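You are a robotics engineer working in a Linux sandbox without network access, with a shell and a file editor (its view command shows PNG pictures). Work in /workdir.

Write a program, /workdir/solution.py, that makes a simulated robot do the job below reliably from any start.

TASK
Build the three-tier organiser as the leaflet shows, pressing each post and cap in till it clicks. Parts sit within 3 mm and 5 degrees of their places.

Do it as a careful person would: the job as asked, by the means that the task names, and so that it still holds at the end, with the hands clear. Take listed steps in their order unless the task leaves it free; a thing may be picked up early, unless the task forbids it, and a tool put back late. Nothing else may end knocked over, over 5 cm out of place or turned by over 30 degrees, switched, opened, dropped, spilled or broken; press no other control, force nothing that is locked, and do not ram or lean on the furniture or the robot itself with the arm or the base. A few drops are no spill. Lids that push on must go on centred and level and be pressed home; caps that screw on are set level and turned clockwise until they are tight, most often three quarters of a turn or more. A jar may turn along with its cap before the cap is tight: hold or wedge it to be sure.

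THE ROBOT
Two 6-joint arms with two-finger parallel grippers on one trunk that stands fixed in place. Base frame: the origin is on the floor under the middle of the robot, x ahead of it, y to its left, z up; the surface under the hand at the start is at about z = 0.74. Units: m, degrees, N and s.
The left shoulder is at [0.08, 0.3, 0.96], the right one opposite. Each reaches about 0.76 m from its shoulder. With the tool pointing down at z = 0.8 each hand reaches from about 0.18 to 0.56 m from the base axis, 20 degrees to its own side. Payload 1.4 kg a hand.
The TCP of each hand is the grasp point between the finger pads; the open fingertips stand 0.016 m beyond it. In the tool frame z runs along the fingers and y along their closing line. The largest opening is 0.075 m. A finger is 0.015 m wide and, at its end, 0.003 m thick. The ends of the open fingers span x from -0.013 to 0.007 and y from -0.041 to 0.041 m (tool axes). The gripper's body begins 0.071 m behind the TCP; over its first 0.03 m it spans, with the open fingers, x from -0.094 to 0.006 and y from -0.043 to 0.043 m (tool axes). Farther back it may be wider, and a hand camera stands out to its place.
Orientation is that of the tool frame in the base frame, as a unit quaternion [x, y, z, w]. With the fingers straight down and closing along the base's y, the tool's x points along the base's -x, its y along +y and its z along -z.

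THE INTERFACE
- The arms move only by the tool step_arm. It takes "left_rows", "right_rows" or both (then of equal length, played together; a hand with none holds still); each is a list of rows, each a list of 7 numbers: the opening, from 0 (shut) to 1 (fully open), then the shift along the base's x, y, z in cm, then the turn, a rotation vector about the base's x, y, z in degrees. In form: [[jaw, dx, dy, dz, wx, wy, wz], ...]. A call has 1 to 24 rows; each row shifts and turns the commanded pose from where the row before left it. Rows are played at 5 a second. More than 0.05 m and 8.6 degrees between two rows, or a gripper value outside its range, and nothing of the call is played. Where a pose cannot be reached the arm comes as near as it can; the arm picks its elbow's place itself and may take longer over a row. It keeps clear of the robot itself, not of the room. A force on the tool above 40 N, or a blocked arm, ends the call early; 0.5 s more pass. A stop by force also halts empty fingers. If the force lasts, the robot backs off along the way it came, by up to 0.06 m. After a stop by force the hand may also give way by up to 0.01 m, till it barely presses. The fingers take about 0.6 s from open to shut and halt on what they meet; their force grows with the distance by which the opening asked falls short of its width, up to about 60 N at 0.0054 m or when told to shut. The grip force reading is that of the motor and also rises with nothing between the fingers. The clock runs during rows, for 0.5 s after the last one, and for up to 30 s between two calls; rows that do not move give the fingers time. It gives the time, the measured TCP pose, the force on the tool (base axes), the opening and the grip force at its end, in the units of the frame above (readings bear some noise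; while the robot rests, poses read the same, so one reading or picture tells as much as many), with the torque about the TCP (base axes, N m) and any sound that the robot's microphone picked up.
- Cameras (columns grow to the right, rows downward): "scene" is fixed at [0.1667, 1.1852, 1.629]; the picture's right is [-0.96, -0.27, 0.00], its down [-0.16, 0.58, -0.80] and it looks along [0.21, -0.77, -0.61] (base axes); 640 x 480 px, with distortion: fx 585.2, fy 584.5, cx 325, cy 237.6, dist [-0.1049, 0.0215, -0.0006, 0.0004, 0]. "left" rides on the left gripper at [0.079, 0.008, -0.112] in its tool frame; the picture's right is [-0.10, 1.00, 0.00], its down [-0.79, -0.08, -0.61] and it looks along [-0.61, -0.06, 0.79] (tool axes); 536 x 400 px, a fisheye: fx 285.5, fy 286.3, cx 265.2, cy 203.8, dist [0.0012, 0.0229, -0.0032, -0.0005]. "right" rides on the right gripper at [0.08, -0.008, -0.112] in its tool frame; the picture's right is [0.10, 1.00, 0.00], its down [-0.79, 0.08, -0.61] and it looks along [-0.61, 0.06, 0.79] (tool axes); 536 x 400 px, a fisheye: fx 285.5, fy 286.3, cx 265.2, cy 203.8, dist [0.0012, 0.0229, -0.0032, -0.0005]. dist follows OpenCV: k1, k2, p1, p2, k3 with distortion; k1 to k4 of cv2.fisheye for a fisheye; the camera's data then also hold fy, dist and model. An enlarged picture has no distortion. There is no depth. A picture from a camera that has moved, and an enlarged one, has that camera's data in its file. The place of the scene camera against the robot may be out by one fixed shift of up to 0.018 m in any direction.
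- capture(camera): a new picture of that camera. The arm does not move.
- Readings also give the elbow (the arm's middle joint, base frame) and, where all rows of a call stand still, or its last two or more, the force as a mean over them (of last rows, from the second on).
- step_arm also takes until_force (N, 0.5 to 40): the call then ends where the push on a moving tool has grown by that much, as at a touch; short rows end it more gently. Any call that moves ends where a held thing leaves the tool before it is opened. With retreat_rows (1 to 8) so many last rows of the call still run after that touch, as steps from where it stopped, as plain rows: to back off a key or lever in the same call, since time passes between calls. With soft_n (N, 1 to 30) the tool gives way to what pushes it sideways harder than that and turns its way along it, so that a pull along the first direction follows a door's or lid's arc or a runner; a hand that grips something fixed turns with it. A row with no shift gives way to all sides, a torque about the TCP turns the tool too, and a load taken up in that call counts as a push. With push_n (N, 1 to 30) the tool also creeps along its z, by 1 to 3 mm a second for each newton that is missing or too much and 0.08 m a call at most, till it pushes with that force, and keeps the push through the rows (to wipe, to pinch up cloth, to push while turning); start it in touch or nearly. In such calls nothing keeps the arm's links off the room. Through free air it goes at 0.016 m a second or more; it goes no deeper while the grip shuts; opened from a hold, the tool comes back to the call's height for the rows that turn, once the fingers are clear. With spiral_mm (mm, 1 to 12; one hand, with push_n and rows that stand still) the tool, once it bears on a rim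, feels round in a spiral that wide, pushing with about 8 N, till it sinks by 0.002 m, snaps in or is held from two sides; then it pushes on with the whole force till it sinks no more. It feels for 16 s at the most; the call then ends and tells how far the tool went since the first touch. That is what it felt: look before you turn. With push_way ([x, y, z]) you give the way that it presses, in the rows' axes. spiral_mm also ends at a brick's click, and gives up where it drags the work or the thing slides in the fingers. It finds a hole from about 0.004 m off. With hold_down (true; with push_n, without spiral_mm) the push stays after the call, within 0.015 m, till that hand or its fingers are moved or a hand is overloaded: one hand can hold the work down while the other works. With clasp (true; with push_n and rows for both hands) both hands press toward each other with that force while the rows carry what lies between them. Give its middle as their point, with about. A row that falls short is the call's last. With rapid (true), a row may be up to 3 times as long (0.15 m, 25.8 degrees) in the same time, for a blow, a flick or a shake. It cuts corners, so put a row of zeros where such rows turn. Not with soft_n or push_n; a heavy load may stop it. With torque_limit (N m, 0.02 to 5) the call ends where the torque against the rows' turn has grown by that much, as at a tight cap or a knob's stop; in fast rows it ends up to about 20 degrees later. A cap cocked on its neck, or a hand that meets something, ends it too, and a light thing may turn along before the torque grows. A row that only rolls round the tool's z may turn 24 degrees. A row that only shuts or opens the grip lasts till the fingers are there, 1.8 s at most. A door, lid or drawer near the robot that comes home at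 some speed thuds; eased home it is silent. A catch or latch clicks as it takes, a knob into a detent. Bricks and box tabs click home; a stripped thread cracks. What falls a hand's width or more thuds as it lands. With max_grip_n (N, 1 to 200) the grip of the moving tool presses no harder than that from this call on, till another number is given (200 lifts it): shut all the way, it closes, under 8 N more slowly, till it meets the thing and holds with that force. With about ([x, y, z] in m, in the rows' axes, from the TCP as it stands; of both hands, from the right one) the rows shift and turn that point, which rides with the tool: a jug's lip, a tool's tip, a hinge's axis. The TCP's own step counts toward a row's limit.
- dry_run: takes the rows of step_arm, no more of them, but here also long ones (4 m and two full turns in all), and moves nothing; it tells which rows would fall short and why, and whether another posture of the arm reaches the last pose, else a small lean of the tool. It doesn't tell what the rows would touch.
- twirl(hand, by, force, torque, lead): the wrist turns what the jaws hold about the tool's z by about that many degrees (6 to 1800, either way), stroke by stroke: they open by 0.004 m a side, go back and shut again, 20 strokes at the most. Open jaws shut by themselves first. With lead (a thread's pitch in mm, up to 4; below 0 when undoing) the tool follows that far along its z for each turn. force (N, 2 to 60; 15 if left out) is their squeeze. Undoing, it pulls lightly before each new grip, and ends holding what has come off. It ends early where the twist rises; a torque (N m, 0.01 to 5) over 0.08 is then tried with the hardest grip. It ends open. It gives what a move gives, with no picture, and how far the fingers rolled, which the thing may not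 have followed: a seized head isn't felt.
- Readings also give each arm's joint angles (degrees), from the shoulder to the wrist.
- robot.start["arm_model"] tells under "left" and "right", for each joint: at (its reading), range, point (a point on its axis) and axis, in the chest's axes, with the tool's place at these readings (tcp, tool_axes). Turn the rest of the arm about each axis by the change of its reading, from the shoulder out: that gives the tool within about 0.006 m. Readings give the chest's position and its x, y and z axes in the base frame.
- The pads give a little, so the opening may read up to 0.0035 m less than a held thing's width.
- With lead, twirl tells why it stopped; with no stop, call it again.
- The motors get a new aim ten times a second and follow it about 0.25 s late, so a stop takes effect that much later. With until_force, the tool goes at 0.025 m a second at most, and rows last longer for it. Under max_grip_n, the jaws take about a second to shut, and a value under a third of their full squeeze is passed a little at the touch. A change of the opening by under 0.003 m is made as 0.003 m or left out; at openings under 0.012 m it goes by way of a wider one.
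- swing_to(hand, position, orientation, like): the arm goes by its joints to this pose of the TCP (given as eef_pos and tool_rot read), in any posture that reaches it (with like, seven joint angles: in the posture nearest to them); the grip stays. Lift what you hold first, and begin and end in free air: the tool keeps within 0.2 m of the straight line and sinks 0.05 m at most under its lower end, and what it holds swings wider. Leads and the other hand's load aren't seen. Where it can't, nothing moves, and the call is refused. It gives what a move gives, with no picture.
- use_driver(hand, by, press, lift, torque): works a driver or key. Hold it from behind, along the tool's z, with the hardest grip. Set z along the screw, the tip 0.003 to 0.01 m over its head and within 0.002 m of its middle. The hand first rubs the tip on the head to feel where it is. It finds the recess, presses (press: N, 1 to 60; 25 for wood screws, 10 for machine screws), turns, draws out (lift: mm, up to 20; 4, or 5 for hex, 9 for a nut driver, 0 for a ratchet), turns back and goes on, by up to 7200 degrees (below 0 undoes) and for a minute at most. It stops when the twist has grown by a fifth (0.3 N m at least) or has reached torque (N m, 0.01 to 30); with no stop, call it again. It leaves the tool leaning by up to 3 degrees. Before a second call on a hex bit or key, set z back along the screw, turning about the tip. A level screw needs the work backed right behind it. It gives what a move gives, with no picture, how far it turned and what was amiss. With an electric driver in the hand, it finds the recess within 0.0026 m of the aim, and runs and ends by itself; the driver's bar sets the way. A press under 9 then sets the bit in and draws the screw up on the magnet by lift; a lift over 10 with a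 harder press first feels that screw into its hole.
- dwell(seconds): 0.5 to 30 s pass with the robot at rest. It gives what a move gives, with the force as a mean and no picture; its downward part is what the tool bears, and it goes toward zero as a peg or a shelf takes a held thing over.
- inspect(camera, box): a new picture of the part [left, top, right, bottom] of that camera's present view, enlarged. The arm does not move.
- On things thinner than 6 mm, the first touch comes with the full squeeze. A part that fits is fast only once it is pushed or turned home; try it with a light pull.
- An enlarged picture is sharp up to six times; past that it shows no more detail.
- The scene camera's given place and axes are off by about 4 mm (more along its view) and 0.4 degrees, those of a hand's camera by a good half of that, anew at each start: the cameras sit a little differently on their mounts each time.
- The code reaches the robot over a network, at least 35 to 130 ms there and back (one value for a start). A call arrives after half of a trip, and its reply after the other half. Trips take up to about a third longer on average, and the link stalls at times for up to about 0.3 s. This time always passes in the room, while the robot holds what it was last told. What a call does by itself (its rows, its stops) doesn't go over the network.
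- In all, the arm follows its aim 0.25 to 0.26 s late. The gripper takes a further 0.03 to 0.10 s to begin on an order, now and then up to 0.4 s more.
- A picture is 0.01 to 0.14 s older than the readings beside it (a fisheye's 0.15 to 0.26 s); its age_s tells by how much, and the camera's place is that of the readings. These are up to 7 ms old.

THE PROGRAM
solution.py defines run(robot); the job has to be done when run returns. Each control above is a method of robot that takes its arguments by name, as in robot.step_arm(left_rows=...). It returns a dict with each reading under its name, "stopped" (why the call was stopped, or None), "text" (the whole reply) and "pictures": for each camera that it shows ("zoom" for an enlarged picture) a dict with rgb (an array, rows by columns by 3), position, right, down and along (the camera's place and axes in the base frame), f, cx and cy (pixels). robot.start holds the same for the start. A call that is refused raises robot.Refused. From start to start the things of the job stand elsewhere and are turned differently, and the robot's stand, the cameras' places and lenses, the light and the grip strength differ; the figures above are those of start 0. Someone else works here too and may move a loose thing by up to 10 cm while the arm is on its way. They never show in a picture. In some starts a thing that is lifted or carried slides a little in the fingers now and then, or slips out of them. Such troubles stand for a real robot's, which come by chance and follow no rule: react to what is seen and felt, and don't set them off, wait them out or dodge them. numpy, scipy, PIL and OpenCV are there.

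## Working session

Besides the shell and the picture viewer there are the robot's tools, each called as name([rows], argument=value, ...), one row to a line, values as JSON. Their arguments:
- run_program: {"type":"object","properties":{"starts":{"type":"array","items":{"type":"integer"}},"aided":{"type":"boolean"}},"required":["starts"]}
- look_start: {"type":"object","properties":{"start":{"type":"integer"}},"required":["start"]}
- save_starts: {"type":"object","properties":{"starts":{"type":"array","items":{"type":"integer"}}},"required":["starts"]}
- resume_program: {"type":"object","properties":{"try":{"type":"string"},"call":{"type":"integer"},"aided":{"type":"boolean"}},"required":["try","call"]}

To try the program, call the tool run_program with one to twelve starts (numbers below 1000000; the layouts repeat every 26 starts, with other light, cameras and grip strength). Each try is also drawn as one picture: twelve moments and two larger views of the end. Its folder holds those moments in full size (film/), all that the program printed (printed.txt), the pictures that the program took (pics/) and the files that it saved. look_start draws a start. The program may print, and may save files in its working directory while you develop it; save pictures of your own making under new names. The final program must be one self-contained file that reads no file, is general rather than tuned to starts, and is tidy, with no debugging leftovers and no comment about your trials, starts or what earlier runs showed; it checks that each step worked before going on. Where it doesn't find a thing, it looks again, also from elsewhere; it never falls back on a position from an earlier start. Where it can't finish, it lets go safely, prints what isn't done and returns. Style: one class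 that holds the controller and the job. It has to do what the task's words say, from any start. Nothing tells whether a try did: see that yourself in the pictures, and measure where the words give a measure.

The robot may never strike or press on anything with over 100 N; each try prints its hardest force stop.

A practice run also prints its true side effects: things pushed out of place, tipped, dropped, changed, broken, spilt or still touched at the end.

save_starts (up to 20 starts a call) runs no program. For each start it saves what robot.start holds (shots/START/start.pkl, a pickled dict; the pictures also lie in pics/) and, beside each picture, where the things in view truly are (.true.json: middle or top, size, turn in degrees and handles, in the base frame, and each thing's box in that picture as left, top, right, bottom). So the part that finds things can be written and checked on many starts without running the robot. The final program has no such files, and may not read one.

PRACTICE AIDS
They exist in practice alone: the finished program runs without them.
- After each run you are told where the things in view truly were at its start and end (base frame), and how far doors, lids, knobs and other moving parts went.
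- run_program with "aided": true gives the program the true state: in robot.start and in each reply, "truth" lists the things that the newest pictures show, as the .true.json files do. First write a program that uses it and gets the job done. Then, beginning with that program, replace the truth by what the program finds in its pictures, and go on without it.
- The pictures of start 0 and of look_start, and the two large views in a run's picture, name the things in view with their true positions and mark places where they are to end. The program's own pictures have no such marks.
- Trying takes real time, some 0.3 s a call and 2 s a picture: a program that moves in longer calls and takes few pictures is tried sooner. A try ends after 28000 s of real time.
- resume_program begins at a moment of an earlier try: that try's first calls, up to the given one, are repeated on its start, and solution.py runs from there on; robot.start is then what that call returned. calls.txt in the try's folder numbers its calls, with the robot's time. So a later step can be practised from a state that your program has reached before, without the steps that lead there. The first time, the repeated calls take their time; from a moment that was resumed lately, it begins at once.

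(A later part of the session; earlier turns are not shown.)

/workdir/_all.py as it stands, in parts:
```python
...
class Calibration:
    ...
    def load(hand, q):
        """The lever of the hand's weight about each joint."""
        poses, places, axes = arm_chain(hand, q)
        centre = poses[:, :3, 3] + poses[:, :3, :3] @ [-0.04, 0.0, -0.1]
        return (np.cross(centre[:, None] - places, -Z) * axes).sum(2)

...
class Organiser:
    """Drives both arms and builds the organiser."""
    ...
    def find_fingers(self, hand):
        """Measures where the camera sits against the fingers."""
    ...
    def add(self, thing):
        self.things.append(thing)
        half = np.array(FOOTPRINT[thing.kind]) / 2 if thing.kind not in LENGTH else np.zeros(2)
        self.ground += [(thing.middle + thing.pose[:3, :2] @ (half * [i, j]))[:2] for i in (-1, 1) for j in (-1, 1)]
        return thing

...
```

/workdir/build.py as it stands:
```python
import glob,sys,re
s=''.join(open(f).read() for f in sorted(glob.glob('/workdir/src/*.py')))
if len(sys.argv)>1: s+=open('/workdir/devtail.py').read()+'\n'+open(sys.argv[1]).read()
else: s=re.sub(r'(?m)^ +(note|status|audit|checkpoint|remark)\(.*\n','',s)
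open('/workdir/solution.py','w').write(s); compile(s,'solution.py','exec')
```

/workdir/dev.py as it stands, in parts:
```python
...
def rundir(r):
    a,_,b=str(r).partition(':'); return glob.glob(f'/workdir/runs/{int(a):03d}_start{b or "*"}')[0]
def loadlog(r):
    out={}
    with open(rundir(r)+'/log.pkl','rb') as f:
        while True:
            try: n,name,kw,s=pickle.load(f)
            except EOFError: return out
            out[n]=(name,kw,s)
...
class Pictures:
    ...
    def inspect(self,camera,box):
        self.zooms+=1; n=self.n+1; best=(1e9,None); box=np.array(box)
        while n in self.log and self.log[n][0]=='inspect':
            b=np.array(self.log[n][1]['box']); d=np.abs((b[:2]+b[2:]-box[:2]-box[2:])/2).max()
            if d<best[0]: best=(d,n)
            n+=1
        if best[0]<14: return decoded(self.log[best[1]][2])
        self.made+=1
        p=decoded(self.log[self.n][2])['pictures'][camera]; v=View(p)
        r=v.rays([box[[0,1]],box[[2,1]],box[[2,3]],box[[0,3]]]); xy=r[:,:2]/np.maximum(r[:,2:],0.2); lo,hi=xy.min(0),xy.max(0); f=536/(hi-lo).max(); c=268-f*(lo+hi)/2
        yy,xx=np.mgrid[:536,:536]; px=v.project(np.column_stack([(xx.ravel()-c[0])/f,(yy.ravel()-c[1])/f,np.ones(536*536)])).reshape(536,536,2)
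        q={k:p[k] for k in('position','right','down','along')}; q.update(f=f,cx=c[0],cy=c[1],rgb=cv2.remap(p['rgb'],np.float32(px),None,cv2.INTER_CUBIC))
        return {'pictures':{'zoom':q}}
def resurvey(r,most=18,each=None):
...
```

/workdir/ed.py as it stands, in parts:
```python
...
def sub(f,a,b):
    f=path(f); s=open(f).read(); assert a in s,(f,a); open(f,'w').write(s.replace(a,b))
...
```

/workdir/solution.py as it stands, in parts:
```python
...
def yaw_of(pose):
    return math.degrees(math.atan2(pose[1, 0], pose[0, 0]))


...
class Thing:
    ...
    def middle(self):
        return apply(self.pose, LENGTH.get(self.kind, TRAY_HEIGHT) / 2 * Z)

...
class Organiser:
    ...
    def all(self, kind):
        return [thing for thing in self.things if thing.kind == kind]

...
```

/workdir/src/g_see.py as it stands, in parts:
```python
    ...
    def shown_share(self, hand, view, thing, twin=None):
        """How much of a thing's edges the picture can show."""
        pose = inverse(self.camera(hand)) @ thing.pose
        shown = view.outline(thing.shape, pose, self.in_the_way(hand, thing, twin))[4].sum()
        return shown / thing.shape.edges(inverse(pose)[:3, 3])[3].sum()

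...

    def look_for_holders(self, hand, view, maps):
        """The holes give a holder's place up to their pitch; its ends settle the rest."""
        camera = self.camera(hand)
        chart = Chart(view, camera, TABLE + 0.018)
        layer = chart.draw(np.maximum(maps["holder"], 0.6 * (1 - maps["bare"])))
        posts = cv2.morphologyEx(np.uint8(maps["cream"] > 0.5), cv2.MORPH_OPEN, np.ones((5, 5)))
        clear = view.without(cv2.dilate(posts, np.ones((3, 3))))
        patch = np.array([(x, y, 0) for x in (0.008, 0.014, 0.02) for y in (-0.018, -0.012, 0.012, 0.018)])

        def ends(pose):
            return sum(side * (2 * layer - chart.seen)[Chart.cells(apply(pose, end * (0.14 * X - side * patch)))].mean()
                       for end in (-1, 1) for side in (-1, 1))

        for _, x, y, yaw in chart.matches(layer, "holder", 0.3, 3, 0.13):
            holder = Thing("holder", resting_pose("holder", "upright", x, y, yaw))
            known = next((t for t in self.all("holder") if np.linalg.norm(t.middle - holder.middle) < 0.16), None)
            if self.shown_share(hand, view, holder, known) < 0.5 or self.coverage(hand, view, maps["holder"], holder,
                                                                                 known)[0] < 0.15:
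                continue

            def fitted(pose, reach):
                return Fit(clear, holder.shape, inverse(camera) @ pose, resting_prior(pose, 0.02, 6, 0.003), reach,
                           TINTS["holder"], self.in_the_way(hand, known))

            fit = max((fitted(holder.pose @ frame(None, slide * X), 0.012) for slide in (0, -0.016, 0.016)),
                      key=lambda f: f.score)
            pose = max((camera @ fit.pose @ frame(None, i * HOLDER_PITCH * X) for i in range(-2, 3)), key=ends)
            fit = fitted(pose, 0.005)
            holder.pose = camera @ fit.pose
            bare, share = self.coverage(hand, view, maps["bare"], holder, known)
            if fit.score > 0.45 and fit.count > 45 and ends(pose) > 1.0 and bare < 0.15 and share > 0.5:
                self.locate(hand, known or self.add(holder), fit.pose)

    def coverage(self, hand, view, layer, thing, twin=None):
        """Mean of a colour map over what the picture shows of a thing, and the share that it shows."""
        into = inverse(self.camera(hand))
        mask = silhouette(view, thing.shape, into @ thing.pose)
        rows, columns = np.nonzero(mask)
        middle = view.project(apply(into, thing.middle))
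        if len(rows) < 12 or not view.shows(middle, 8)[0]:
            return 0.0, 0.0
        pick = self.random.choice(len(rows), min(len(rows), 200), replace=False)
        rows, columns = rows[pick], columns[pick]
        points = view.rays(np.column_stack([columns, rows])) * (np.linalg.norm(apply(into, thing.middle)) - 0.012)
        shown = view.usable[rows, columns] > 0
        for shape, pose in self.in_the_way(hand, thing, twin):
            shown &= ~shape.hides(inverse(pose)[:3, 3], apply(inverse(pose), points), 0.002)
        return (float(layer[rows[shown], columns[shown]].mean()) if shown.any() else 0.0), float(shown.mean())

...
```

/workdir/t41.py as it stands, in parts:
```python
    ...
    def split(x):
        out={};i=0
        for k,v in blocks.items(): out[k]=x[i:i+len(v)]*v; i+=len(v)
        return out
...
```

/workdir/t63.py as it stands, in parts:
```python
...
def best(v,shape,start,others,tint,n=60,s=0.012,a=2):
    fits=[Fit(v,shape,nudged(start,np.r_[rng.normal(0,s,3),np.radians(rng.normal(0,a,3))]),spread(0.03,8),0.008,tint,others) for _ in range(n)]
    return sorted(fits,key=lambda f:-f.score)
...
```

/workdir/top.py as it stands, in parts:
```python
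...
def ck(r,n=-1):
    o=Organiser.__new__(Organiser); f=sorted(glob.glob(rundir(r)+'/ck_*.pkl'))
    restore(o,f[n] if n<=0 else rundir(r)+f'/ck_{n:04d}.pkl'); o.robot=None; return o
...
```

```bash
cd /workdir && ls runs/037_start4025/pics | head -30 | tr '\n' ' '; echo; cat mont.py; sed -n 111,260p runs/037_start4025/calls.txt | awk '{printf "%s:%s:%s ",$1,$2,substr($4,1,4)}'; echo; python3 - <<'E'
import json
for c in ('scene','left','right'):
    for t in json.load(open(f'/workdir/shots/21/pics/000_{c}.true.json'))['things']:
        if 'holder' in t['name']: print(c,t['name'],t['centre'],t['yaw'])
E
cat runs/037_start4025/pics/$(ls runs/037_start4025/pics | grep json | sed -n 10p)
```

```text
000_left.json 000_left.png 000_right.json 000_right.png 000_scene.json 000_scene.png 004_zoom.json 004_zoom.png 006_right.json 006_right.png 009_right.json 009_right.png 010_zoom.json 010_zoom.png 011_zoom.json 011_zoom.png 012_zoom.json 012_zoom.png 015_right.json 015_right.png 017_right.json 017_right.png 018_zoom.json 018_zoom.png 020_zoom.json 020_zoom.png 021_zoom.json 021_zoom.png 022_zoom.json 022_zoom.png 
import sys,glob
from PIL import Image
def mont(ims,out,cols=4,size=(480,360)):
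    rows=(len(ims)+cols-1)//cols
    W=Image.new('RGB',(size[0]*cols,size[1]*rows))
    for i,f in enumerate(ims):
        im=Image.open(f) if isinstance(f,str) else Image.fromarray(f)
        im=im.convert('RGB'); s=min(size[0]/im.width,size[1]/im.height)
        W.paste(im.resize((int(im.width*s),int(im.height*s)),Image.LANCZOS),(size[0]*(i%cols),size[1]*(i//cols)))
    W.save(out)
if __name__=='__main__':
    mont(sys.argv[4:],sys.argv[1],int(sys.argv[2]),(int(sys.argv[3]),int(sys.argv[3])*3//4))
111:156.7:insp 112:166.5:step 113:171.9:step 114:174.2:step 115:174.2:insp 116:175.6:step 117:176.6:step 118:176.7:insp 119:177.9:step 120:178.8:step 121:179.8:step 122:180.8:step 123:182.1:step 124:184.1:step 125:184.1:insp 126:189.6:step 127:192.1:step 128:192.2:insp 129:193.8:step 130:194.8:step 131:195.7:step 132:196.7:step 133:197.6:step 134:198.6:step 135:199.6:step 136:201.5:step 137:202.5:step 138:203.4:step 139:205.0:step 140:206.2:step 141:207.5:step 142:208.5:step 143:210.4:step 144:211.2:swin 145:211.2:insp 146:213.3:step 147:217.1:step 148:217.1:capt 149:218.0:insp 150:218.4:insp 151:219.8:insp 152:221.2:insp 153:224.0:step 154:229.3:step 155:230.9:step 156:231.0:capt 157:231.8:insp 158:232.2:insp 159:232.6:insp 160:233.0:insp 161:234.2:insp 162:235.5:insp 163:236.7:insp 164:239.3:step 165:244.7:step 166:250.1:step 167:251.9:step 168:251.9:capt 169:252.9:insp 170:266.1:step 171:266.9:step 172:268.0:step 173:273.4:step 174:275.6:step 175:275.6:insp 176:276.9:step 177:277.9:step 178:277.9:insp 179:279.1:step 180:280.1:step 181:281.1:step 182:282.0:step 183:283.0:step 184:284.0:step 185:285.4:step 186:287.3:step 187:287.4:insp 188:292.9:step 189:297.6:step 190:297.7:insp 191:299.5:step 192:301.0:step 193:302.1:step 194:303.3:step 195:304.6:step 196:305.6:step 197:307.6:step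 198:308.3:swin 199:308.4:insp 200:321.8:step 201:323.1:step 202:328.5:step 203:329.2:step 204:329.3:insp 205:330.4:step 206:331.4:step 207:332.3:step 208:332.4:insp 209:333.6:step 210:334.6:step 211:335.6:step 212:336.5:step 213:337.5:step 214:338.4:step 215:339.8:step 216:341.7:step 217:341.8:insp 218:346.4:step 219:346.5:insp 220:348.1:step 221:349.1:step 222:350.0:step 223:351.0:step 224:351.9:step 225:352.9:step 226:353.9:step 227:355.8:step 228:356.8:step 229:357.7:step 230:359.7:step 231:360.7:step 232:362.0:step 233:363.0:step 234:364.9:step 235:365.7:swin 236:365.8:insp 237:367.5:step 238:372.9:step 239:375.3:step 240:375.3:capt 241:376.1:insp 242:377.8:step 243:382.8:step 244:382.8:capt 245:384.0:step 246:384.1:capt 247:385.6:step 248:386.6:step 249:387.6:step 250:388.5:step 251:389.5:step 252:390.4:step 253:391.4:step 254:392.8:step 255:394.7:step 256:394.8:insp 257:402.9:step 258:407.1:step 259:407.1:insp 260:408.8:step 
scene post holder [0.446, 0.216, 0.75] -101.0
left post holder [0.446, 0.216, 0.75] -101.0
right post holder [0.446, 0.216, 0.75] -101.0
{"position": [0.3729, -0.0365, 1.1218], "right": [0.3969, 0.8278, 0.3966], "down": [0.3682, -0.5394, 0.7573], "along": [0.8407, -0.1546, -0.5188], "f": 285.5, "cx": 265.2, "cy": 203.8, "fy": 286.3, "dist": [0.0012, 0.0229, -0.0032, -0.0005], "model": "fisheye", "age_s": 0.19}
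```

```bash
cd /workdir && P=runs/037_start4025/pics; ls $P | grep -E "_(right|left).png" | head -22 | tr '\n' ' '; python3 mont.py x/v1.png 4 400 $(ls $P/*_right.png | sed -n 2,10p) $P/128_zoom.png $P/145_zoom.png $P/148_right.png
```

```text
000_left.png 000_right.png 006_right.png 009_right.png 015_right.png 017_right.png 026_right.png 030_right.png 035_right.png 041_right.png 050_right.png 065_left.png 068_left.png 077_left.png 085_left.png 099_left.png 1004_left.png 1008_left.png 1012_right.png 1020_left.png 1023_left.png 1027_left.png Traceback (most recent call last):
  File "/workdir/mont.py", line 12, in <module>
    mont(sys.argv[4:],sys.argv[1],int(sys.argv[2]),(int(sys.argv[3]),int(sys.argv[3])*3//4))
    ~~~~^^^^^^^^^^^^^^^^^^^^^^^^^^^^^^^^^^^^^^^^^^^^^^^^^^^^^^^^^^^^^^^^^^^^^^^^^^^^^^^^^^^^
  File "/workdir/mont.py", line 7, in mont
    im=Image.open(f) if isinstance(f,str) else Image.fromarray(f)
       ~~~~~~~~~~^^^
    fp = builtins.open(filename, "rb")
FileNotFoundError: [Errno 2] No such file or directory: 'runs/037_start4025/pics/145_zoom.png'
```

View /workdir/x/v1.png

```text
The path /workdir/x/v1.png does not exist. Please provide a valid path.
```

```bash
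cd /workdir && P=runs/037_start4025/pics; ls $P | grep png | sort -n | sed -n 70,110p | tr '\n' ' '; python3 mont.py x/v1.png 3 480 $P/{006,009,015,017,026,030,035,041,050}_right.png
```

```text
103_zoom.png 104_zoom.png 107_left.png 108_zoom.png 109_zoom.png 110_zoom.png 113_left.png 115_left.png 116_zoom.png 117_zoom.png 118_zoom.png 121_left.png 122_zoom.png 123_zoom.png 124_zoom.png 125_zoom.png 126_zoom.png 127_zoom.png 128_zoom.png 129_zoom.png 130_zoom.png 131_zoom.png 132_zoom.png 134_zoom.png 139_zoom.png 143_zoom.png 150_zoom.png 154_zoom.png 173_zoom.png 176_right.png 177_zoom.png 178_zoom.png 179_zoom.png 180_zoom.png 185_right.png 186_zoom.png 187_zoom.png 188_zoom.png 189_zoom.png 190_zoom.png 191_zoom.png 
```

View /workdir/x/v1.png

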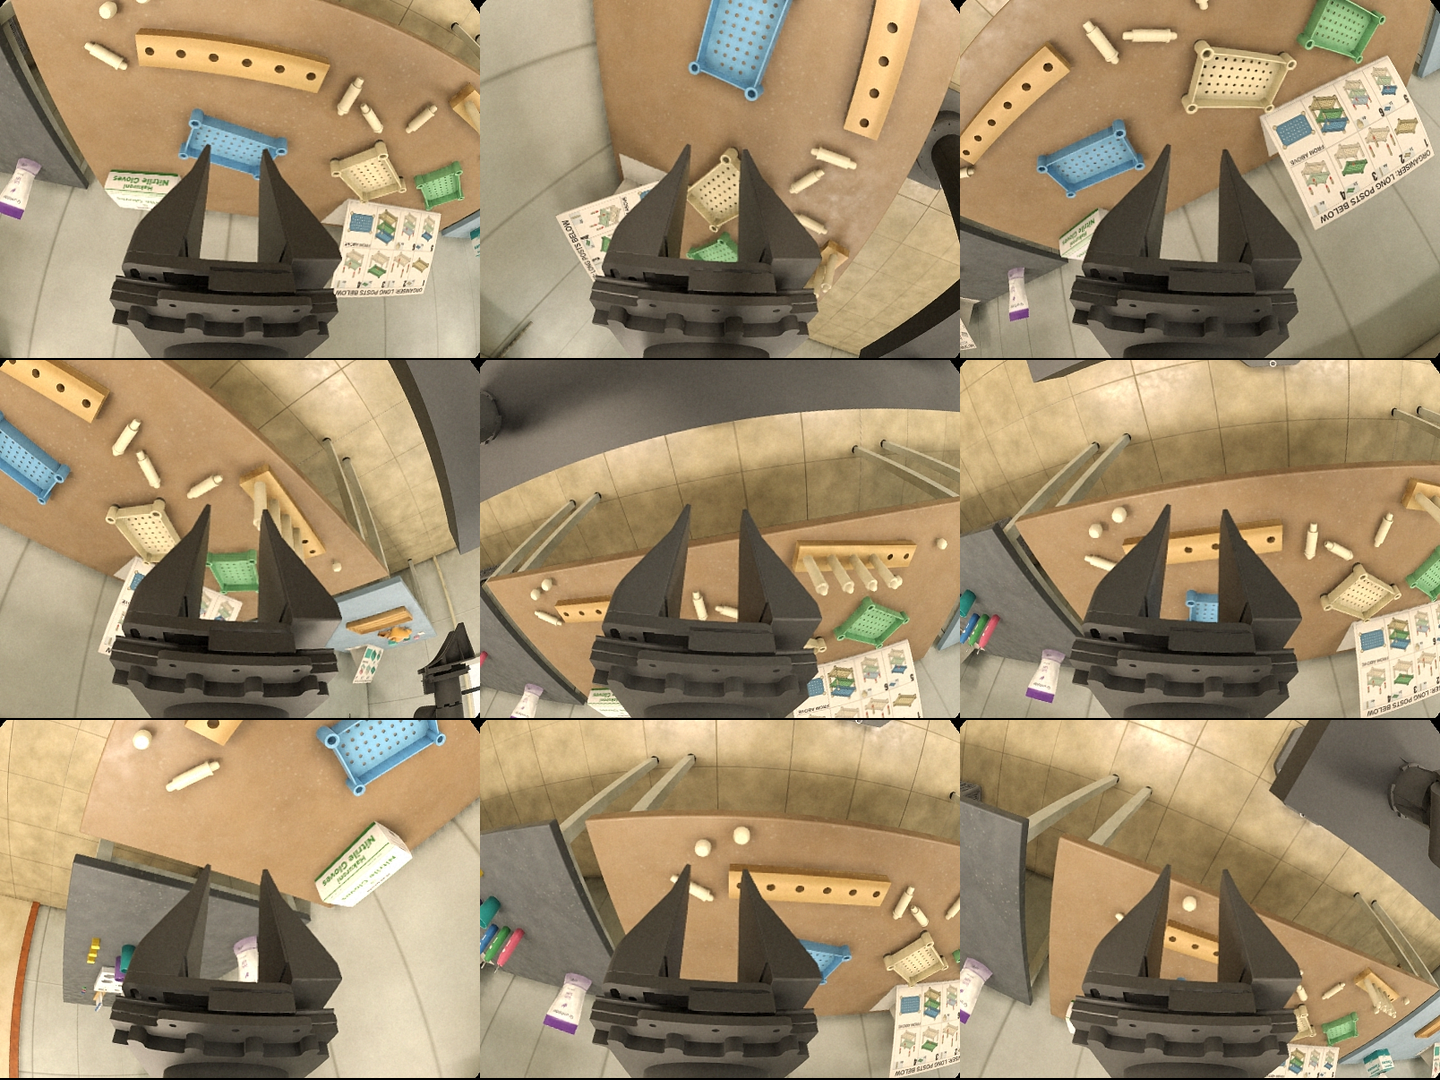

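```bash
cd /workdir && cat x/survey.py; cat top.py; cat ed.py; python3 build.py x/survey.py
```

```text
def run(robot):
    o,_=begin(robot); t=time.time()
    try: o.get_ready()
    finally:
        checkpoint(o,'surveyed')
        compare(o,layout_truth()); print('holders',len(o.all('holder')),o.sightings,round(time.time()-t),'search',open('notes.txt').read().count('search'),'fingers',[bool(v.any()) for v in o.calibration.finger_shift.values()])
from dev import *
def topview(o,path='pics/a.png',extra=(),ret=False,S=1000):
    W,H=int(1.5*S),int(0.85*S)
    def px(p): return (int(W/2-p[1]*S),int((0.95-p[0])*S))
    im=np.full((H,W,3),235,np.uint8)
    yy,xx=np.mgrid[:H,:W]; P=np.stack([0.95-yy/S,(W/2-xx)/S],-1)
    c=o.clutter[Chart.cells(P)]; im[c<0]=(150,150,150)
    hull=cv2.convexHull(np.float32(o.ground))[:,0]; cv2.polylines(im,[np.array([px(p) for p in hull])],True,(200,170,120),1)
    col={'cream':(200,180,90),'green':(40,170,70),'blue':(50,110,220),'long':(160,60,20),'short':(220,60,160),'cap':(220,20,20),'holder':(180,130,40)}
    for t in list(o.things)+list(extra):
        if t.kind=='holder':
            h=HOLDER_SIZE/2; cv2.polylines(im,[np.array([px(apply(t.pose,h*[i,j,0])) for i,j in((1,1),(1,-1),(-1,-1),(-1,1))])],True,col[t.kind],2); continue
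        b=part_balls(t.kind)
        for p,r in zip(apply(t.pose,b[:,:3]),b[:,3]): cv2.circle(im,px(p),int(r*S),col[t.kind],-1 if t.attitude!='inverted' else 2)
        if t.kind in LENGTH and t.attitude=='lying': cv2.circle(im,px(apply(t.pose,LENGTH[t.kind]*Z)),3,(0,0,0),-1)
    for h in HANDS: cv2.circle(im,px(arm_base(h)+0.05*X),8,(0,0,0),-1)
    if ret: return im
    cv2.imwrite(path,im[:,:,::-1])
def ck(r,n=-1):
    o=Organiser.__new__(Organiser); f=sorted(glob.glob(rundir(r)+'/ck_*.pkl'))
    restore(o,f[n] if n<=0 else rundir(r)+f'/ck_{n:04d}.pkl'); o.robot=None; return o
if __name__=='__main__':
    ims=[topview(ck(r),ret=True) for r in sys.argv[1:]]
    mont(ims,'pics/a.png',1 if len(ims)<3 else 2,(900,510))
import os
def path(f): return f if os.path.exists(f) else f'/workdir/src/{f}.py'
def sub(f,a,b):
    f=path(f); s=open(f).read(); assert a in s,(f,a); open(f,'w').write(s.replace(a,b))
def between(f,a,b,new):
    f=path(f); s=open(f).read(); i=s.index(a); j=s.index(b,i) if b else len(s); open(f,'w').write(s[:i]+new+s[j:])
```

run_program(starts=[4025,4051,4077], aided=false)

```text
start 4025: the program ran to its end; ended at 155 s after 113 calls; force stops 0; side effects: none; picture: runs/038_start4025/film.png
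truly, at the start (base frame, m): small cream tray middle [0.699, 0.043, 0.759], turned 54.0 degrees; small green tray middle [0.692, 0.301, 0.755], turned -126.0 degrees; small blue tray middle [0.694, -0.293, 0.755], turned -103.0 degrees; long post middle [0.451, 0.24, 0.8], turned -101.0 degrees; long post middle [0.442, 0.193, 0.8], turned -101.0 degrees; long post middle [0.432, 0.146, 0.8], turned -101.0 degrees; long post middle [0.423, 0.099, 0.8], turned -101.0 degrees; short post middle [0.502, 0.041, 0.75], turned -8.0 degrees; short post middle [0.506, -0.119, 0.75], turned 179.0 degrees; short post middle [0.539, -0.055, 0.75], turned -125.0 degrees; short post middle [0.499, -0.523, 0.75], turned -123.0 degrees; post cap middle [0.54, 0.33, 0.753], turned -8.0 degrees; post cap middle [0.463, 0.449, 0.753], turned 0.0 degrees; post cap middle [0.414, -0.499, 0.753], turned -124.0 degrees; post cap middle [0.391, -0.443, 0.753], turned -134.0 degrees; post holder middle [0.446, 0.216, 0.75], turned -101.0 degrees
truly, at the end (base frame, m): small cream tray middle [0.699, 0.043, 0.759], turned 54.0 degrees; small green tray middle [0.692, 0.301, 0.755], turned -126.0 degrees; small blue tray middle [0.694, -0.293, 0.755], turned -103.0 degrees; long post middle [0.451, 0.24, 0.8], turned -101.0 degrees; long post middle [0.442, 0.193, 0.8], turned -101.0 degrees; long post middle [0.432, 0.146, 0.8], turned -101.0 degrees; long post middle [0.423, 0.099, 0.8], turned -101.0 degrees; short post middle [0.502, 0.041, 0.75], turned -8.0 degrees; short post middle [0.506, -0.119, 0.75], turned 179.0 degrees; short post middle [0.539, -0.055, 0.75], turned -125.0 degrees; short post middle [0.499, -0.523, 0.75], turned -123.0 degrees; post cap middle [0.54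, 0.33, 0.753], turned -8.0 degrees; post cap middle [0.463, 0.449, 0.753], turned 0.0 degrees; post cap middle [0.414, -0.499, 0.753], turned -124.0 degrees; post cap middle [0.391, -0.443, 0.753], turned -134.0 degrees; post holder middle [0.48, -0.32, 0.75], turned -90.0 degrees
cr11 gr8 bl11 lo9 lo9 lo9 lo9 sh10/ANGLE178 sh13/ANGLE178 sh13/ANGLE177 sh11/ANGLE178 ca7 ca7 ca11 ca11 ho7 | extra: []
holders 2 {'left': 8, 'right': 8} 206 search 0 fingers [True, True]

start 4051: the program ran to its end; ended at 139 s after 90 calls; force stops 0; side effects: none; picture: runs/038_start4051/film.png
truly, at the start (base frame, m): small cream tray middle [0.699, 0.043, 0.759], turned 54.0 degrees; small green tray middle [0.692, 0.301, 0.755], turned -126.0 degrees; small blue tray middle [0.694, -0.293, 0.755], turned -103.0 degrees; long post middle [0.451, 0.24, 0.8], turned -101.0 degrees; long post middle [0.442, 0.193, 0.8], turned -101.0 degrees; long post middle [0.432, 0.146, 0.8], turned -101.0 degrees; long post middle [0.423, 0.099, 0.8], turned -101.0 degrees; short post middle [0.502, 0.041, 0.75], turned -8.0 degrees; short post middle [0.506, -0.119, 0.75], turned 179.0 degrees; short post middle [0.539, -0.055, 0.75], turned -125.0 degrees; short post middle [0.499, -0.523, 0.75], turned -123.0 degrees; post cap middle [0.54, 0.33, 0.753], turned -8.0 degrees; post cap middle [0.463, 0.449, 0.753], turned 0.0 degrees; post cap middle [0.414, -0.499, 0.753], turned -124.0 degrees; post cap middle [0.391, -0.443, 0.753], turned -134.0 degrees; post holder middle [0.446, 0.216, 0.75], turned -101.0 degrees
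truly, at the end (base frame, m): small cream tray middle [0.699, 0.043, 0.759], turned 54.0 degrees; small green tray middle [0.692, 0.301, 0.755], turned -126.0 degrees; small blue tray middle [0.694, -0.293, 0.755], turned -103.0 degrees; long post middle [0.451, 0.24, 0.8], turned -101.0 degrees; long post middle [0.442, 0.193, 0.8], turned -101.0 degrees; long post middle [0.432, 0.146, 0.8], turned -101.0 degrees; long post middle [0.423, 0.099, 0.8], turned -101.0 degrees; short post middle [0.502, 0.041, 0.75], turned -8.0 degrees; short post middle [0.506, -0.119, 0.75], turned 179.0 degrees; short post middle [0.539, -0.055, 0.75], turned -125.0 degrees; short post middle [0.499, -0.523, 0.75], turned -123.0 degrees; post cap middle [0.54, 0.33, 0.753], turned -8.0 degrees; post cap middle [0.463, 0.449, 0.753], turned 0.0 degrees; post cap middle [0.414, -0.499, 0.753], turned -124.0 degrees; post cap middle [0.391, -0.443, 0.753], turned -134.0 degrees; post holder middle [0.48, -0.32, 0.75], turned -90.0 degrees
cr11 gr8 bl12 lo9 lo11 lo13 lo13 sh10/ANGLE178 sh13/ANGLE178 sh13/ANGLE177 sh12/ANGLE178 ca7 ca8 ca12 ca12 ho9 | extra: []
holders 2 {'left': 8, 'right': 8} 166 search 0 fingers [True, True]

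start 4077: the program ran to its end; ended at 130 s after 87 calls; force stops 0; side effects: none; picture: runs/038_start4077/film.png
truly, at the start (base frame, m): small cream tray middle [0.699, 0.043, 0.759], turned 54.0 degrees; small green tray middle [0.692, 0.301, 0.755], turned -126.0 degrees; small blue tray middle [0.694, -0.294, 0.755], turned -103.0 degrees; long post middle [0.451, 0.24, 0.8], turned -101.0 degrees; long post middle [0.442, 0.193, 0.8], turned -101.0 degrees; long post middle [0.433, 0.146, 0.8], turned -101.0 degrees; long post middle [0.423, 0.099, 0.8], turned -101.0 degrees; short post middle [0.502, 0.041, 0.75], turned -8.0 degrees; short post middle [0.506, -0.119, 0.75], turned 179.0 degrees; short post middle [0.539, -0.055, 0.75], turned -125.0 degrees; short post middle [0.499, -0.523, 0.75], turned -123.0 degrees; post cap middle [0.54, 0.33, 0.753], turned -8.0 degrees; post cap middle [0.463, 0.448, 0.753], turned 0.0 degrees; post cap middle [0.414, -0.499, 0.753], turned -124.0 degrees; post cap middle [0.391, -0.443, 0.753], turned -134.0 degrees; post holder middle [0.446, 0.216, 0.75], turned -101.0 degrees
truly, at the end (base frame, m): small cream tray middle [0.699, 0.043, 0.759], turned 54.0 degrees; small green tray middle [0.692, 0.301, 0.755], turned -126.0 degrees; small blue tray middle [0.694, -0.294, 0.755], turned -103.0 degrees; long post middle [0.451, 0.24, 0.8], turned -101.0 degrees; long post middle [0.442, 0.193, 0.8], turned -101.0 degrees; long post middle [0.433, 0.146, 0.8], turned -101.0 degrees; long post middle [0.423, 0.099, 0.8], turned -101.0 degrees; short post middle [0.502, 0.041, 0.75], turned -8.0 degrees; short post middle [0.506, -0.119, 0.75], turned 179.0 degrees; short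 post middle [0.539, -0.055, 0.75], turned -125.0 degrees; short post middle [0.499, -0.523, 0.75], turned -123.0 degrees; post cap middle [0.54, 0.33, 0.753], turned -8.0 degrees; post cap middle [0.463, 0.448, 0.753], turned 0.0 degrees; post cap middle [0.414, -0.499, 0.753], turned -124.0 degrees; post cap middle [0.391, -0.443, 0.753], turned -134.0 degrees; post holder middle [0.48, -0.32, 0.75], turned -90.0 degrees
cr12 gr9 bl13 lo10 lo12 lo13 lo14 sh11/ANGLE177 sh11/ANGLE178 sh11/ANGLE177 sh14/ANGLE178 ca8 ca7 ca16 ca15 ho9 | extra: []
holders 2 {'left': 8, 'right': 5} 158 search 0 fingers [True, True]
```

```bash
cd /workdir && cp old/final_034.py solution.py; cat > t67.py <<'E'
from top import *
for s in (4025,4051,4077):
    o=ck(f'38:{s}')
    print(s,[(t.middle[:2].round(3).tolist(),round(yaw_of(t.pose))) for t in o.all('holder')])
E
python3 t67.py; python3 top.py 38:4025 38:4051;  P=runs/037_start4025/pics; python3 mont.py x/v1.png 4 400 $P/{134,139,143,150,154,173}_zoom.png $P/176_right.png $P/185_right.png
```

```text
4025 [([0.468, -0.323], 90), ([0.439, 0.215], 78)]
4051 [([0.468, -0.323], 90), ([0.438, 0.214], 78)]
4077 [([0.437, 0.213], 79), ([0.467, -0.325], 90)]
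```

View /workdir/x/v1.png

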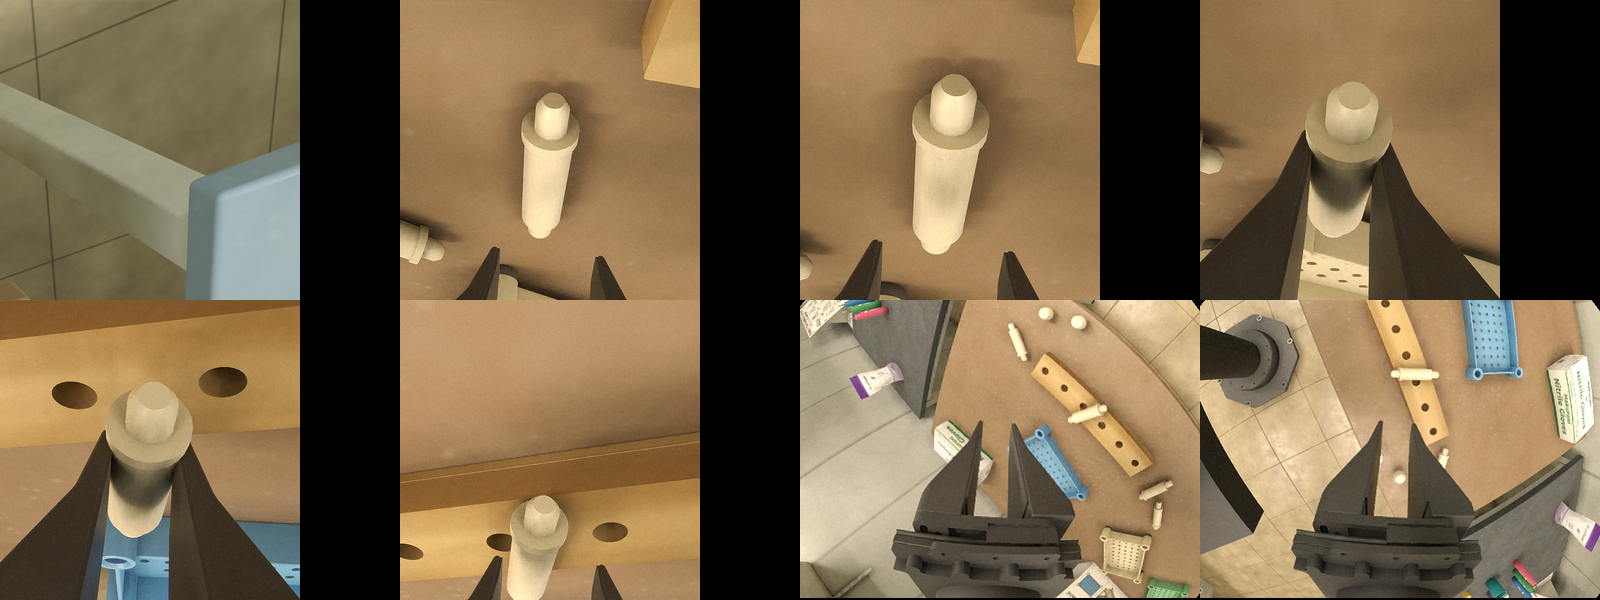

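```bash
cd /workdir && cat > t68.py <<'E'
from top import *
import dev, re
src=open('/workdir/src/g_see.py').read()
i=src.index('    def look_for_holders'); j=src.index('    def coverage')
code=src[i:j].replace('''            if self.shown_share(hand, view, holder, known) < 0.5 or''','''            print('   cand',round(_,2),round(x,3),round(y,3),yaw,'shown',round(self.shown_share(hand, view, holder, known),2),'cov',np.round(self.coverage(hand, view, maps["holder"], holder,known),2))
            if self.shown_share(hand, view, holder, known) < 0.5 or''').replace('''            if fit.score > 0.45 and''','''            print('      fit',round(fit.score,2),round(fit.count),'ends',round(ends(pose),2),'bare',round(bare,2),'share',round(share,2),holder.middle[:2].round(3))
            if fit.score > 0.45 and''')
ns=dict(vars(dev)); exec('class T:\n'+code,ns); Organiser.look_for_holders=ns['T'].look_for_holders
log=loadlog('38:4025')
if sys.argv[1]=='37':
    P='/workdir/runs/037_start4025/pics/'
    fs=sorted([f for f in os.listdir(P) if re.match(r'\d+_(left|right).png',f) and int(f.split('_')[0])>0],key=lambda f:int(f.split('_')[0]))
    caps=[n for n in log if log[n][0]=='capture']
    for n,f in zip(caps,fs):
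        p=log[n][2]['pictures'][log[n][1]['camera']]; j=json.load(open(P+f[:-4]+'.json'))
        print(n,f,np.round((np.array(j['position'])-p['position'])*1000,1))
        p['png']=cv2.imencode('.png',cv2.imread(P+f)[:,:,::-1].copy())[1]
dev.loadlog=lambda r: log
o=resurvey('38:4025',each=lambda o,h,n: print(h,n,o.sightings,[(t.middle[:2].round(3).tolist()) for t in o.all('holder')]))
E
python3 t68.py 37 > x/o37.txt 2>&1 & python3 t68.py 38 > x/o38.txt 2>&1; wait; cat x/o37.txt; echo ======; cat x/o38.txt
```

```text
5 006_right.png [-0.1 -0.1  0.1]
7 009_right.png [0.  0.8 0.4]
12 015_right.png [-1.3 -0.8 -0.4]
14 017_right.png [0.6 0.8 0.3]
22 026_right.png [-1.  -0.1  2.6]
25 030_right.png [-0.3 -0.9 -0.6]
29 035_right.png [-1.   0.1 -1.7]
34 041_right.png [1.4 0.2 0. ]
43 050_right.png [-1.   0.2 -0.9]
55 065_left.png [ 0.3 -0.4 -0.1]
57 068_left.png [0.  0.7 0.3]
64 077_left.png [ 0.3 -0.9 -0.7]
71 085_left.png [ 0.1  1.5 -0.3]
83 099_left.png [-1.  -0.8 -1.7]
90 107_left.png [0.2 0.  0.4]
96 113_left.png [-0.7 -0.1 -0.1]
98 115_left.png [ 2.3 -0.6 -0.1]
103 121_left.png [-1.  -0.2 -0.9]
Traceback (most recent call last):
  File "/workdir/t68.py", line 19, in <module>
    o=resurvey('38:4025',each=lambda o,h,n: print(h,n,o.sightings,[(t.middle[:2].round(3).tolist()) for t in o.all('holder')]))
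  File "/workdir/dev.py", line 78, in resurvey
    if hand not in done: done.add(hand); o.robot.n=n; o.find_fingers(hand)
                                                      ~~~~~~~~~~~~~~^^^^^^
  File "/workdir/_all.py", line 1385, in find_fingers
    view = self.zoom(hand, apply(self.tool(hand), [[0.007, side * (opening / 2 + 0.02), z]
  File "/workdir/_all.py", line 1370, in zoom
    self.reading["pictures"] = self.call("inspect", camera=hand, box=[int(v) for v in box])["pictures"]
                               ~~~~~~~~~^^^^^^^^^^^^^^^^^^^^^^^^^^^^^^^^^^^^^^^^^^^^^^^^^^^
  File "/workdir/_all.py", line 1228, in call
    return getattr(self.robot, control)(**arguments)
           ~~~~~~~~~~~~~~~~~~~~~~~~~~~~^^^^^^^^^^^^^
  File "/workdir/dev.py", line 67, in inspect
    p=decoded(self.log[self.n][2])['pictures'][camera]; v=View(p)
      ~~~~~~~~~~~~~~~~~~~~~~~~~~~~~~~~~~~~~~~~^^^^^^^^
KeyError: 'left'
======
Traceback (most recent call last):
  File "/workdir/t68.py", line 19, in <module>
    o=resurvey('38:4025',each=lambda o,h,n: print(h,n,o.sightings,[(t.middle[:2].round(3).tolist()) for t in o.all('holder')]))
  File "/workdir/dev.py", line 78, in resurvey
    if hand not in done: done.add(hand); o.robot.n=n; o.find_fingers(hand)
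                                                      ~~~~~~~~~~~~~~^^^^^^
  File "/workdir/_all.py", line 1385, in find_fingers
    view = self.zoom(hand, apply(self.tool(hand), [[0.007, side * (opening / 2 + 0.02), z]
  File "/workdir/_all.py", line 1370, in zoom
    self.reading["pictures"] = self.call("inspect", camera=hand, box=[int(v) for v in box])["pictures"]
                               ~~~~~~~~~^^^^^^^^^^^^^^^^^^^^^^^^^^^^^^^^^^^^^^^^^^^^^^^^^^^
  File "/workdir/_all.py", line 1228, in call
    return getattr(self.robot, control)(**arguments)
           ~~~~~~~~~~~~~~~~~~~~~~~~~~~~^^^^^^^^^^^^^
  File "/workdir/dev.py", line 67, in inspect
    p=decoded(self.log[self.n][2])['pictures'][camera]; v=View(p)
      ~~~~~~~~~~~~~~~~~~~~~~~~~~~~~~~~~~~~~~~~^^^^^^^^
KeyError: 'left'
```

```bash
cd /workdir && python3 - <<'E'
from ed import *
sub('dev.py',"""            if hand not in done: done.add(hand); o.robot.n=n; o.find_fingers(hand)
""","""            if hand not in done and log.get(n+1,[0])[0]=='inspect': done.add(hand); o.robot.n=n; o.robot.exact=True; o.find_fingers(hand); o.robot.exact=False
""")
sub('dev.py',"        if best[0]<14: return","        if best[0]<14 or getattr(self,'exact',0): return")
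E
export OMP_NUM_THREADS=1 OPENBLAS_NUM_THREADS=1; python3 t68.py 37 > x/o37.txt 2>&1 & python3 t68.py 38 > x/o38.txt 2>&1; wait; tail -n +19 x/o37.txt; echo ======; cat x/o38.txt
```

```text
right 5 {'left': 0, 'right': 1} []
   cand 0.36 0.471 -0.33 90.0 shown 0.67 cov [0.43 1.  ]
      fit 0.85 134 ends 1.15 bare 0.38 share 1.0 [ 0.47 -0.33]
right 7 {'left': 0, 'right': 2} []
right 12 {'left': 0, 'right': 5} []
   cand 0.35 0.438 0.198 78.0 shown 1.0 cov [0.29 1.  ]
      fit 0.69 134 ends 2.24 bare 0.21 share 1.0 [0.44 0.21]
right 14 {'left': 0, 'right': 7} []
   cand 0.45 0.429 0.204 78.0 shown 1.0 cov [0.33 1.  ]
      fit 0.63 137 ends 2.61 bare 0.22 share 1.0 [0.44 0.21]
   cand 0.32 0.648 0.318 54.0 shown 0.68 cov [0.   0.76]
   cand 0.31 0.489 0.051 30.0 shown 0.97 cov [0.   0.94]
right 22 {'left': 0, 'right': 7} []
   cand 0.36 0.471 -0.327 90.0 shown 1.0 cov [0.27 1.  ]
      fit 0.55 132 ends 1.82 bare 0.21 share 1.0 [ 0.47 -0.33]
   cand 0.32 0.687 0.075 54.0 shown 0.78 cov [0.   0.62]
right 25 {'left': 0, 'right': 7} []
right 29 {'left': 0, 'right': 8} []
   cand 0.56 0.468 -0.327 90.0 shown 1.0 cov [0.44 1.  ]
      fit 0.78 188 ends 2.37 bare 0.18 share 1.0 [ 0.47 -0.33]
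   cand 0.3 0.639 -0.6 168.0 shown 1.0 cov [0. 1.]
   cand 0.3 0.627 -0.315 72.0 shown 0.66 cov [0.   0.84]
right 34 {'left': 0, 'right': 8} []
   cand 0.32 0.441 0.186 78.0 shown 1.0 cov [0.2 1. ]
      fit 0.53 98 ends 0.45 bare 0.49 share 1.0 [0.44 0.17]
   cand 0.31 0.546 -0.543 162.0 shown 0.98 cov [0.   0.84]
   cand 0.3 0.435 -0.246 66.0 shown 0.99 cov [0. 1.]
right 43 {'left': 0, 'right': 8} []
left 55 {'left': 0, 'right': 8} []
   cand 0.49 0.438 0.204 78.0 shown 1.0 cov [0.35 1.  ]
      fit 0.55 123 ends 0.99 bare 0.26 share 1.0 [0.44 0.21]
   cand 0.33 0.465 0.333 78.0 shown 0.64 cov [0.47 1.  ]
      fit 0.53 101 ends 0.15 bare 0.32 share 1.0 [0.45 0.26]
left 57 {'left': 2, 'right': 8} []
   cand 0.31 0.66 0.324 54.0 shown 0.95 cov [0.   0.66]
left 64 {'left': 5, 'right': 8} []
   cand 0.4 0.465 -0.309 90.0 shown 1.0 cov [0.28 1.  ]
      fit 0.49 102 ends 0.78 bare 0.49 share 0.9 [ 0.47 -0.23]
   cand 0.32 0.438 0.21 78.0 shown 0.8 cov [0.35 0.94]
      fit 0.53 80 ends 1.5 bare 0.22 share 0.92 [0.44 0.21]
   cand 0.3 0.723 -0.138 174.0 shown 1.0 cov [0. 1.]
left 71 {'left': 7, 'right': 8} []
   cand 0.51 0.471 -0.321 90.0 shown 1.0 cov [0.42 1.  ]
      fit 0.82 195 ends 1.95 bare 0.23 share 1.0 [ 0.47 -0.33]
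left 83 {'left': 7, 'right': 8} []
   cand 0.46 0.432 0.213 78.0 shown 1.0 cov [0.34 1.  ]
      fit 0.56 108 ends 2.91 bare 0.14 share 1.0 [0.44 0.21]
left 90 {'left': 7, 'right': 8} [[0.436, 0.215]]
left 96 {'left': 8, 'right': 8} [[0.437, 0.216]]
   cand 0.48 0.429 0.222 78.0 shown 0.89 cov [0.37 1.  ]
      fit 0.62 109 ends 2.26 bare 0.17 share 0.98 [0.43 0.21]
   cand 0.33 0.636 0.588 12.0 shown 1.0 cov [0. 1.]
   cand 0.33 0.63 0.411 0.0 shown 0.92 cov [0. 1.]
left 98 {'left': 8, 'right': 8} [[0.437, 0.216]]
   cand 0.33 0.474 0.048 126.0 shown 0.71 cov [0.01 0.25]
   cand 0.33 0.549 0.531 18.0 shown 1.0 cov [0. 1.]
left 103 {'left': 8, 'right': 8} [[0.437, 0.216]]
======
right 5 {'left': 0, 'right': 1} []
   cand 0.37 0.471 -0.33 90.0 shown 0.67 cov [0.41 1.  ]
      fit 0.85 136 ends 1.16 bare 0.41 share 1.0 [ 0.47 -0.33]
right 7 {'left': 0, 'right': 2} []
right 12 {'left': 0, 'right': 5} []
   cand 0.35 0.441 0.201 78.0 shown 1.0 cov [0.27 1.  ]
      fit 0.65 138 ends 2.39 bare 0.21 share 1.0 [0.45 0.21]
right 14 {'left': 0, 'right': 7} []
   cand 0.44 0.438 0.207 78.0 shown 1.0 cov [0.33 1.  ]
      fit 0.64 139 ends 2.7 bare 0.18 share 1.0 [0.44 0.21]
   cand 0.33 0.666 0.324 54.0 shown 0.87 cov [0.   0.64]
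   cand 0.31 0.492 0.048 30.0 shown 0.98 cov [0.   0.96]
right 22 {'left': 0, 'right': 7} []
   cand 0.37 0.465 -0.327 90.0 shown 1.0 cov [0.2 1. ]
      fit 0.55 131 ends 1.71 bare 0.23 share 1.0 [ 0.47 -0.33]
   cand 0.31 0.684 0.072 54.0 shown 0.81 cov [0.   0.55]
right 25 {'left': 0, 'right': 7} []
right 29 {'left': 0, 'right': 8} []
   cand 0.56 0.468 -0.327 90.0 shown 1.0 cov [0.48 1.  ]
      fit 0.79 189 ends 2.39 bare 0.21 share 1.0 [ 0.47 -0.33]
   cand 0.31 0.63 -0.6 168.0 shown 0.99 cov [0.   0.99]
   cand 0.3 0.627 -0.318 72.0 shown 0.66 cov [0.   0.87]
right 34 {'left': 0, 'right': 8} []
   cand 0.33 0.435 0.18 78.0 shown 1.0 cov [0.21 1.  ]
      fit 0.53 98 ends 0.42 bare 0.4 share 1.0 [0.43 0.16]
   cand 0.31 0.537 -0.546 162.0 shown 0.97 cov [0.  0.8]
   cand 0.3 0.429 -0.255 66.0 shown 0.99 cov [0. 1.]
right 43 {'left': 0, 'right': 8} []
left 55 {'left': 0, 'right': 8} []
   cand 0.5 0.441 0.207 78.0 shown 1.0 cov [0.33 1.  ]
      fit 0.54 122 ends 0.94 bare 0.27 share 1.0 [0.44 0.21]
   cand 0.34 0.468 0.336 78.0 shown 0.61 cov [0.43 1.  ]
      fit 0.52 100 ends 0.12 bare 0.34 share 1.0 [0.45 0.26]
left 57 {'left': 2, 'right': 8} []
   cand 0.3 0.66 0.321 54.0 shown 0.95 cov [0.  0.7]
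left 64 {'left': 5, 'right': 8} []
   cand 0.41 0.459 -0.309 90.0 shown 1.0 cov [0.25 1.  ]
      fit 0.51 105 ends 0.74 bare 0.49 share 0.94 [ 0.47 -0.23]
   cand 0.32 0.435 0.213 78.0 shown 0.8 cov [0.37 0.9 ]
      fit 0.46 70 ends 1.4 bare 0.16 share 0.91 [0.44 0.21]
   cand 0.3 0.714 -0.135 174.0 shown 1.0 cov [0. 1.]
left 71 {'left': 7, 'right': 8} []
   cand 0.54 0.465 -0.312 90.0 shown 1.0 cov [0.44 1.  ]
      fit 0.81 194 ends 1.76 bare 0.23 share 1.0 [ 0.47 -0.32]
left 83 {'left': 7, 'right': 8} []
   cand 0.46 0.432 0.213 78.0 shown 1.0 cov [0.29 1.  ]
      fit 0.57 109 ends 2.92 bare 0.11 share 1.0 [0.44 0.21]
left 90 {'left': 7, 'right': 8} [[0.438, 0.214]]
left 96 {'left': 8, 'right': 8} [[0.439, 0.215]]
   cand 0.47 0.432 0.219 78.0 shown 0.86 cov [0.34 0.99]
      fit 0.72 100 ends 2.24 bare 0.16 share 0.97 [0.44 0.21]
   cand 0.33 0.639 0.408 0.0 shown 0.91 cov [0. 1.]
   cand 0.33 0.63 0.585 12.0 shown 1.0 cov [0. 1.]
left 98 {'left': 8, 'right': 8} [[0.439, 0.215]]
   cand 0.33 0.462 0.045 126.0 shown 0.66 cov [0.   0.29]
   cand 0.33 0.546 0.528 18.0 shown 1.0 cov [0. 1.]
left 103 {'left': 8, 'right': 8} [[0.439, 0.215]]
```

```bash
cd /workdir; ls runs/*/log.pkl | wc -l; ls runs/*/log.pkl | cut -c6-8 | uniq -c | tr '\n' ' '; df -h /workdir | tail -1
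cat > t69.py <<'E'
import os
os.environ['OMP_NUM_THREADS']=os.environ['OPENBLAS_NUM_THREADS']='1'
from top import *
import dev
from multiprocessing import Pool
cv2.setNumThreads(1)
src=open('/workdir/old/src_034/g_see.py').read()
i=src.index('    def look_for_holders'); j=src.index('    def coverage')
code=src[i:j].replace('''            if fit.score > 0.45 and''','''            REC.append(dict(hand=hand,n=self.robot.n,match=_,score=fit.score,count=fit.count,ends=ends(pose),bare=bare,share=share,cov=self.coverage(hand, view, maps["holder"], holder,known)[0],xy=holder.middle[:2],yaw=yaw_of(holder.pose)))
            if fit.score > 0.45 and''')
REC=[]
ns=dict(vars(dev),REC=REC); exec('class T:\n'+code,ns); Organiser.look_for_holders=ns['T'].look_for_holders
Organiser.look_for_loose_parts=lambda *a: None
def short(r):
    out={}; k=0
    with open(rundir(r)+'/log.pkl','rb') as f:
        while k<19:
            try: n,name,kw,s=pickle.load(f)
            except EOFError: break
            out[n]=(name,kw,s); k+=name=='capture'
    return out
dev.loadlog=short
def one(r):
    REC.clear(); t=time.time()
    try:
        o=resurvey(r); ref=ck(r,0)
    except BaseException as e: return r,None,repr(e)
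    return r,dict(rec=list(REC),ref=[(h.middle[:2],yaw_of(h.pose)) for h in ref.all('holder')],bare=o.bare.astype(np.float16),white=o.white.astype(np.float16)),f'{len(o.all("holder"))} {len(ref.all("holder"))} {time.time()-t:.0f}s'
if __name__=='__main__':
    runs=[f'{int(d[5:8])}:{d.split("start")[1][:-8]}' for d in sorted(glob.glob('runs/*/log.pkl')) if int(d[5:8])>=26 and 'start' in d and d.split("start")[1][:-8].isdigit()]
    seen=set(); runs=[r for r in runs[::-1] if not (r.split(':')[1] in seen or seen.add(r.split(':')[1]))]
    print(len(runs),flush=True); out={}
    with Pool(2) as P:
        for r,d,m in P.imap_unordered(one,runs):
            print(r,m,flush=True)
            if d: out[r]=d; pickle.dump(out,open('x/holders.pkl','wb'))
E
nohup python3 t69.py > x/t69.txt 2>&1 &
sleep 240; cat x/t69.txt
```

```text
136
      1 005       1 006       1 007       1 008       1 009       1 010       1 011       1 012       1 013       1 014       1 015       1 017       1 018       1 019       1 020       2 021       2 022      11 023       4 025      12 026       1 027      12 028      12 029      12 030       4 031      12 032      12 033      12 034      10 036       3 038 /dev/vda        252G   28G   54G  34% /
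84
38:4051 2 2 19s
38:4077 2 2 23s
38:4025 1 2 19s
36:3066 2 2 18s
36:3056 2 2 20s
36:3052 2 2 17s
36:3048 2 2 16s
36:3045 2 2 19s
36:3039 2 2 18s
36:3038 2 2 20s
36:3037 2 2 22s
36:3033 2 2 20s
36:3022 2 2 19s
34:2030 2 2 18s
34:2027 2 2 21s
34:2026 2 2 20s
34:2022 2 2 20s
34:2021 2 2 20s
34:2020 2 2 19s
34:2017 2 2 21s
34:2012 2 2 18s
34:2007 2 2 18s
34:2004 2 2 20s
34:2003 2 2 17s
```

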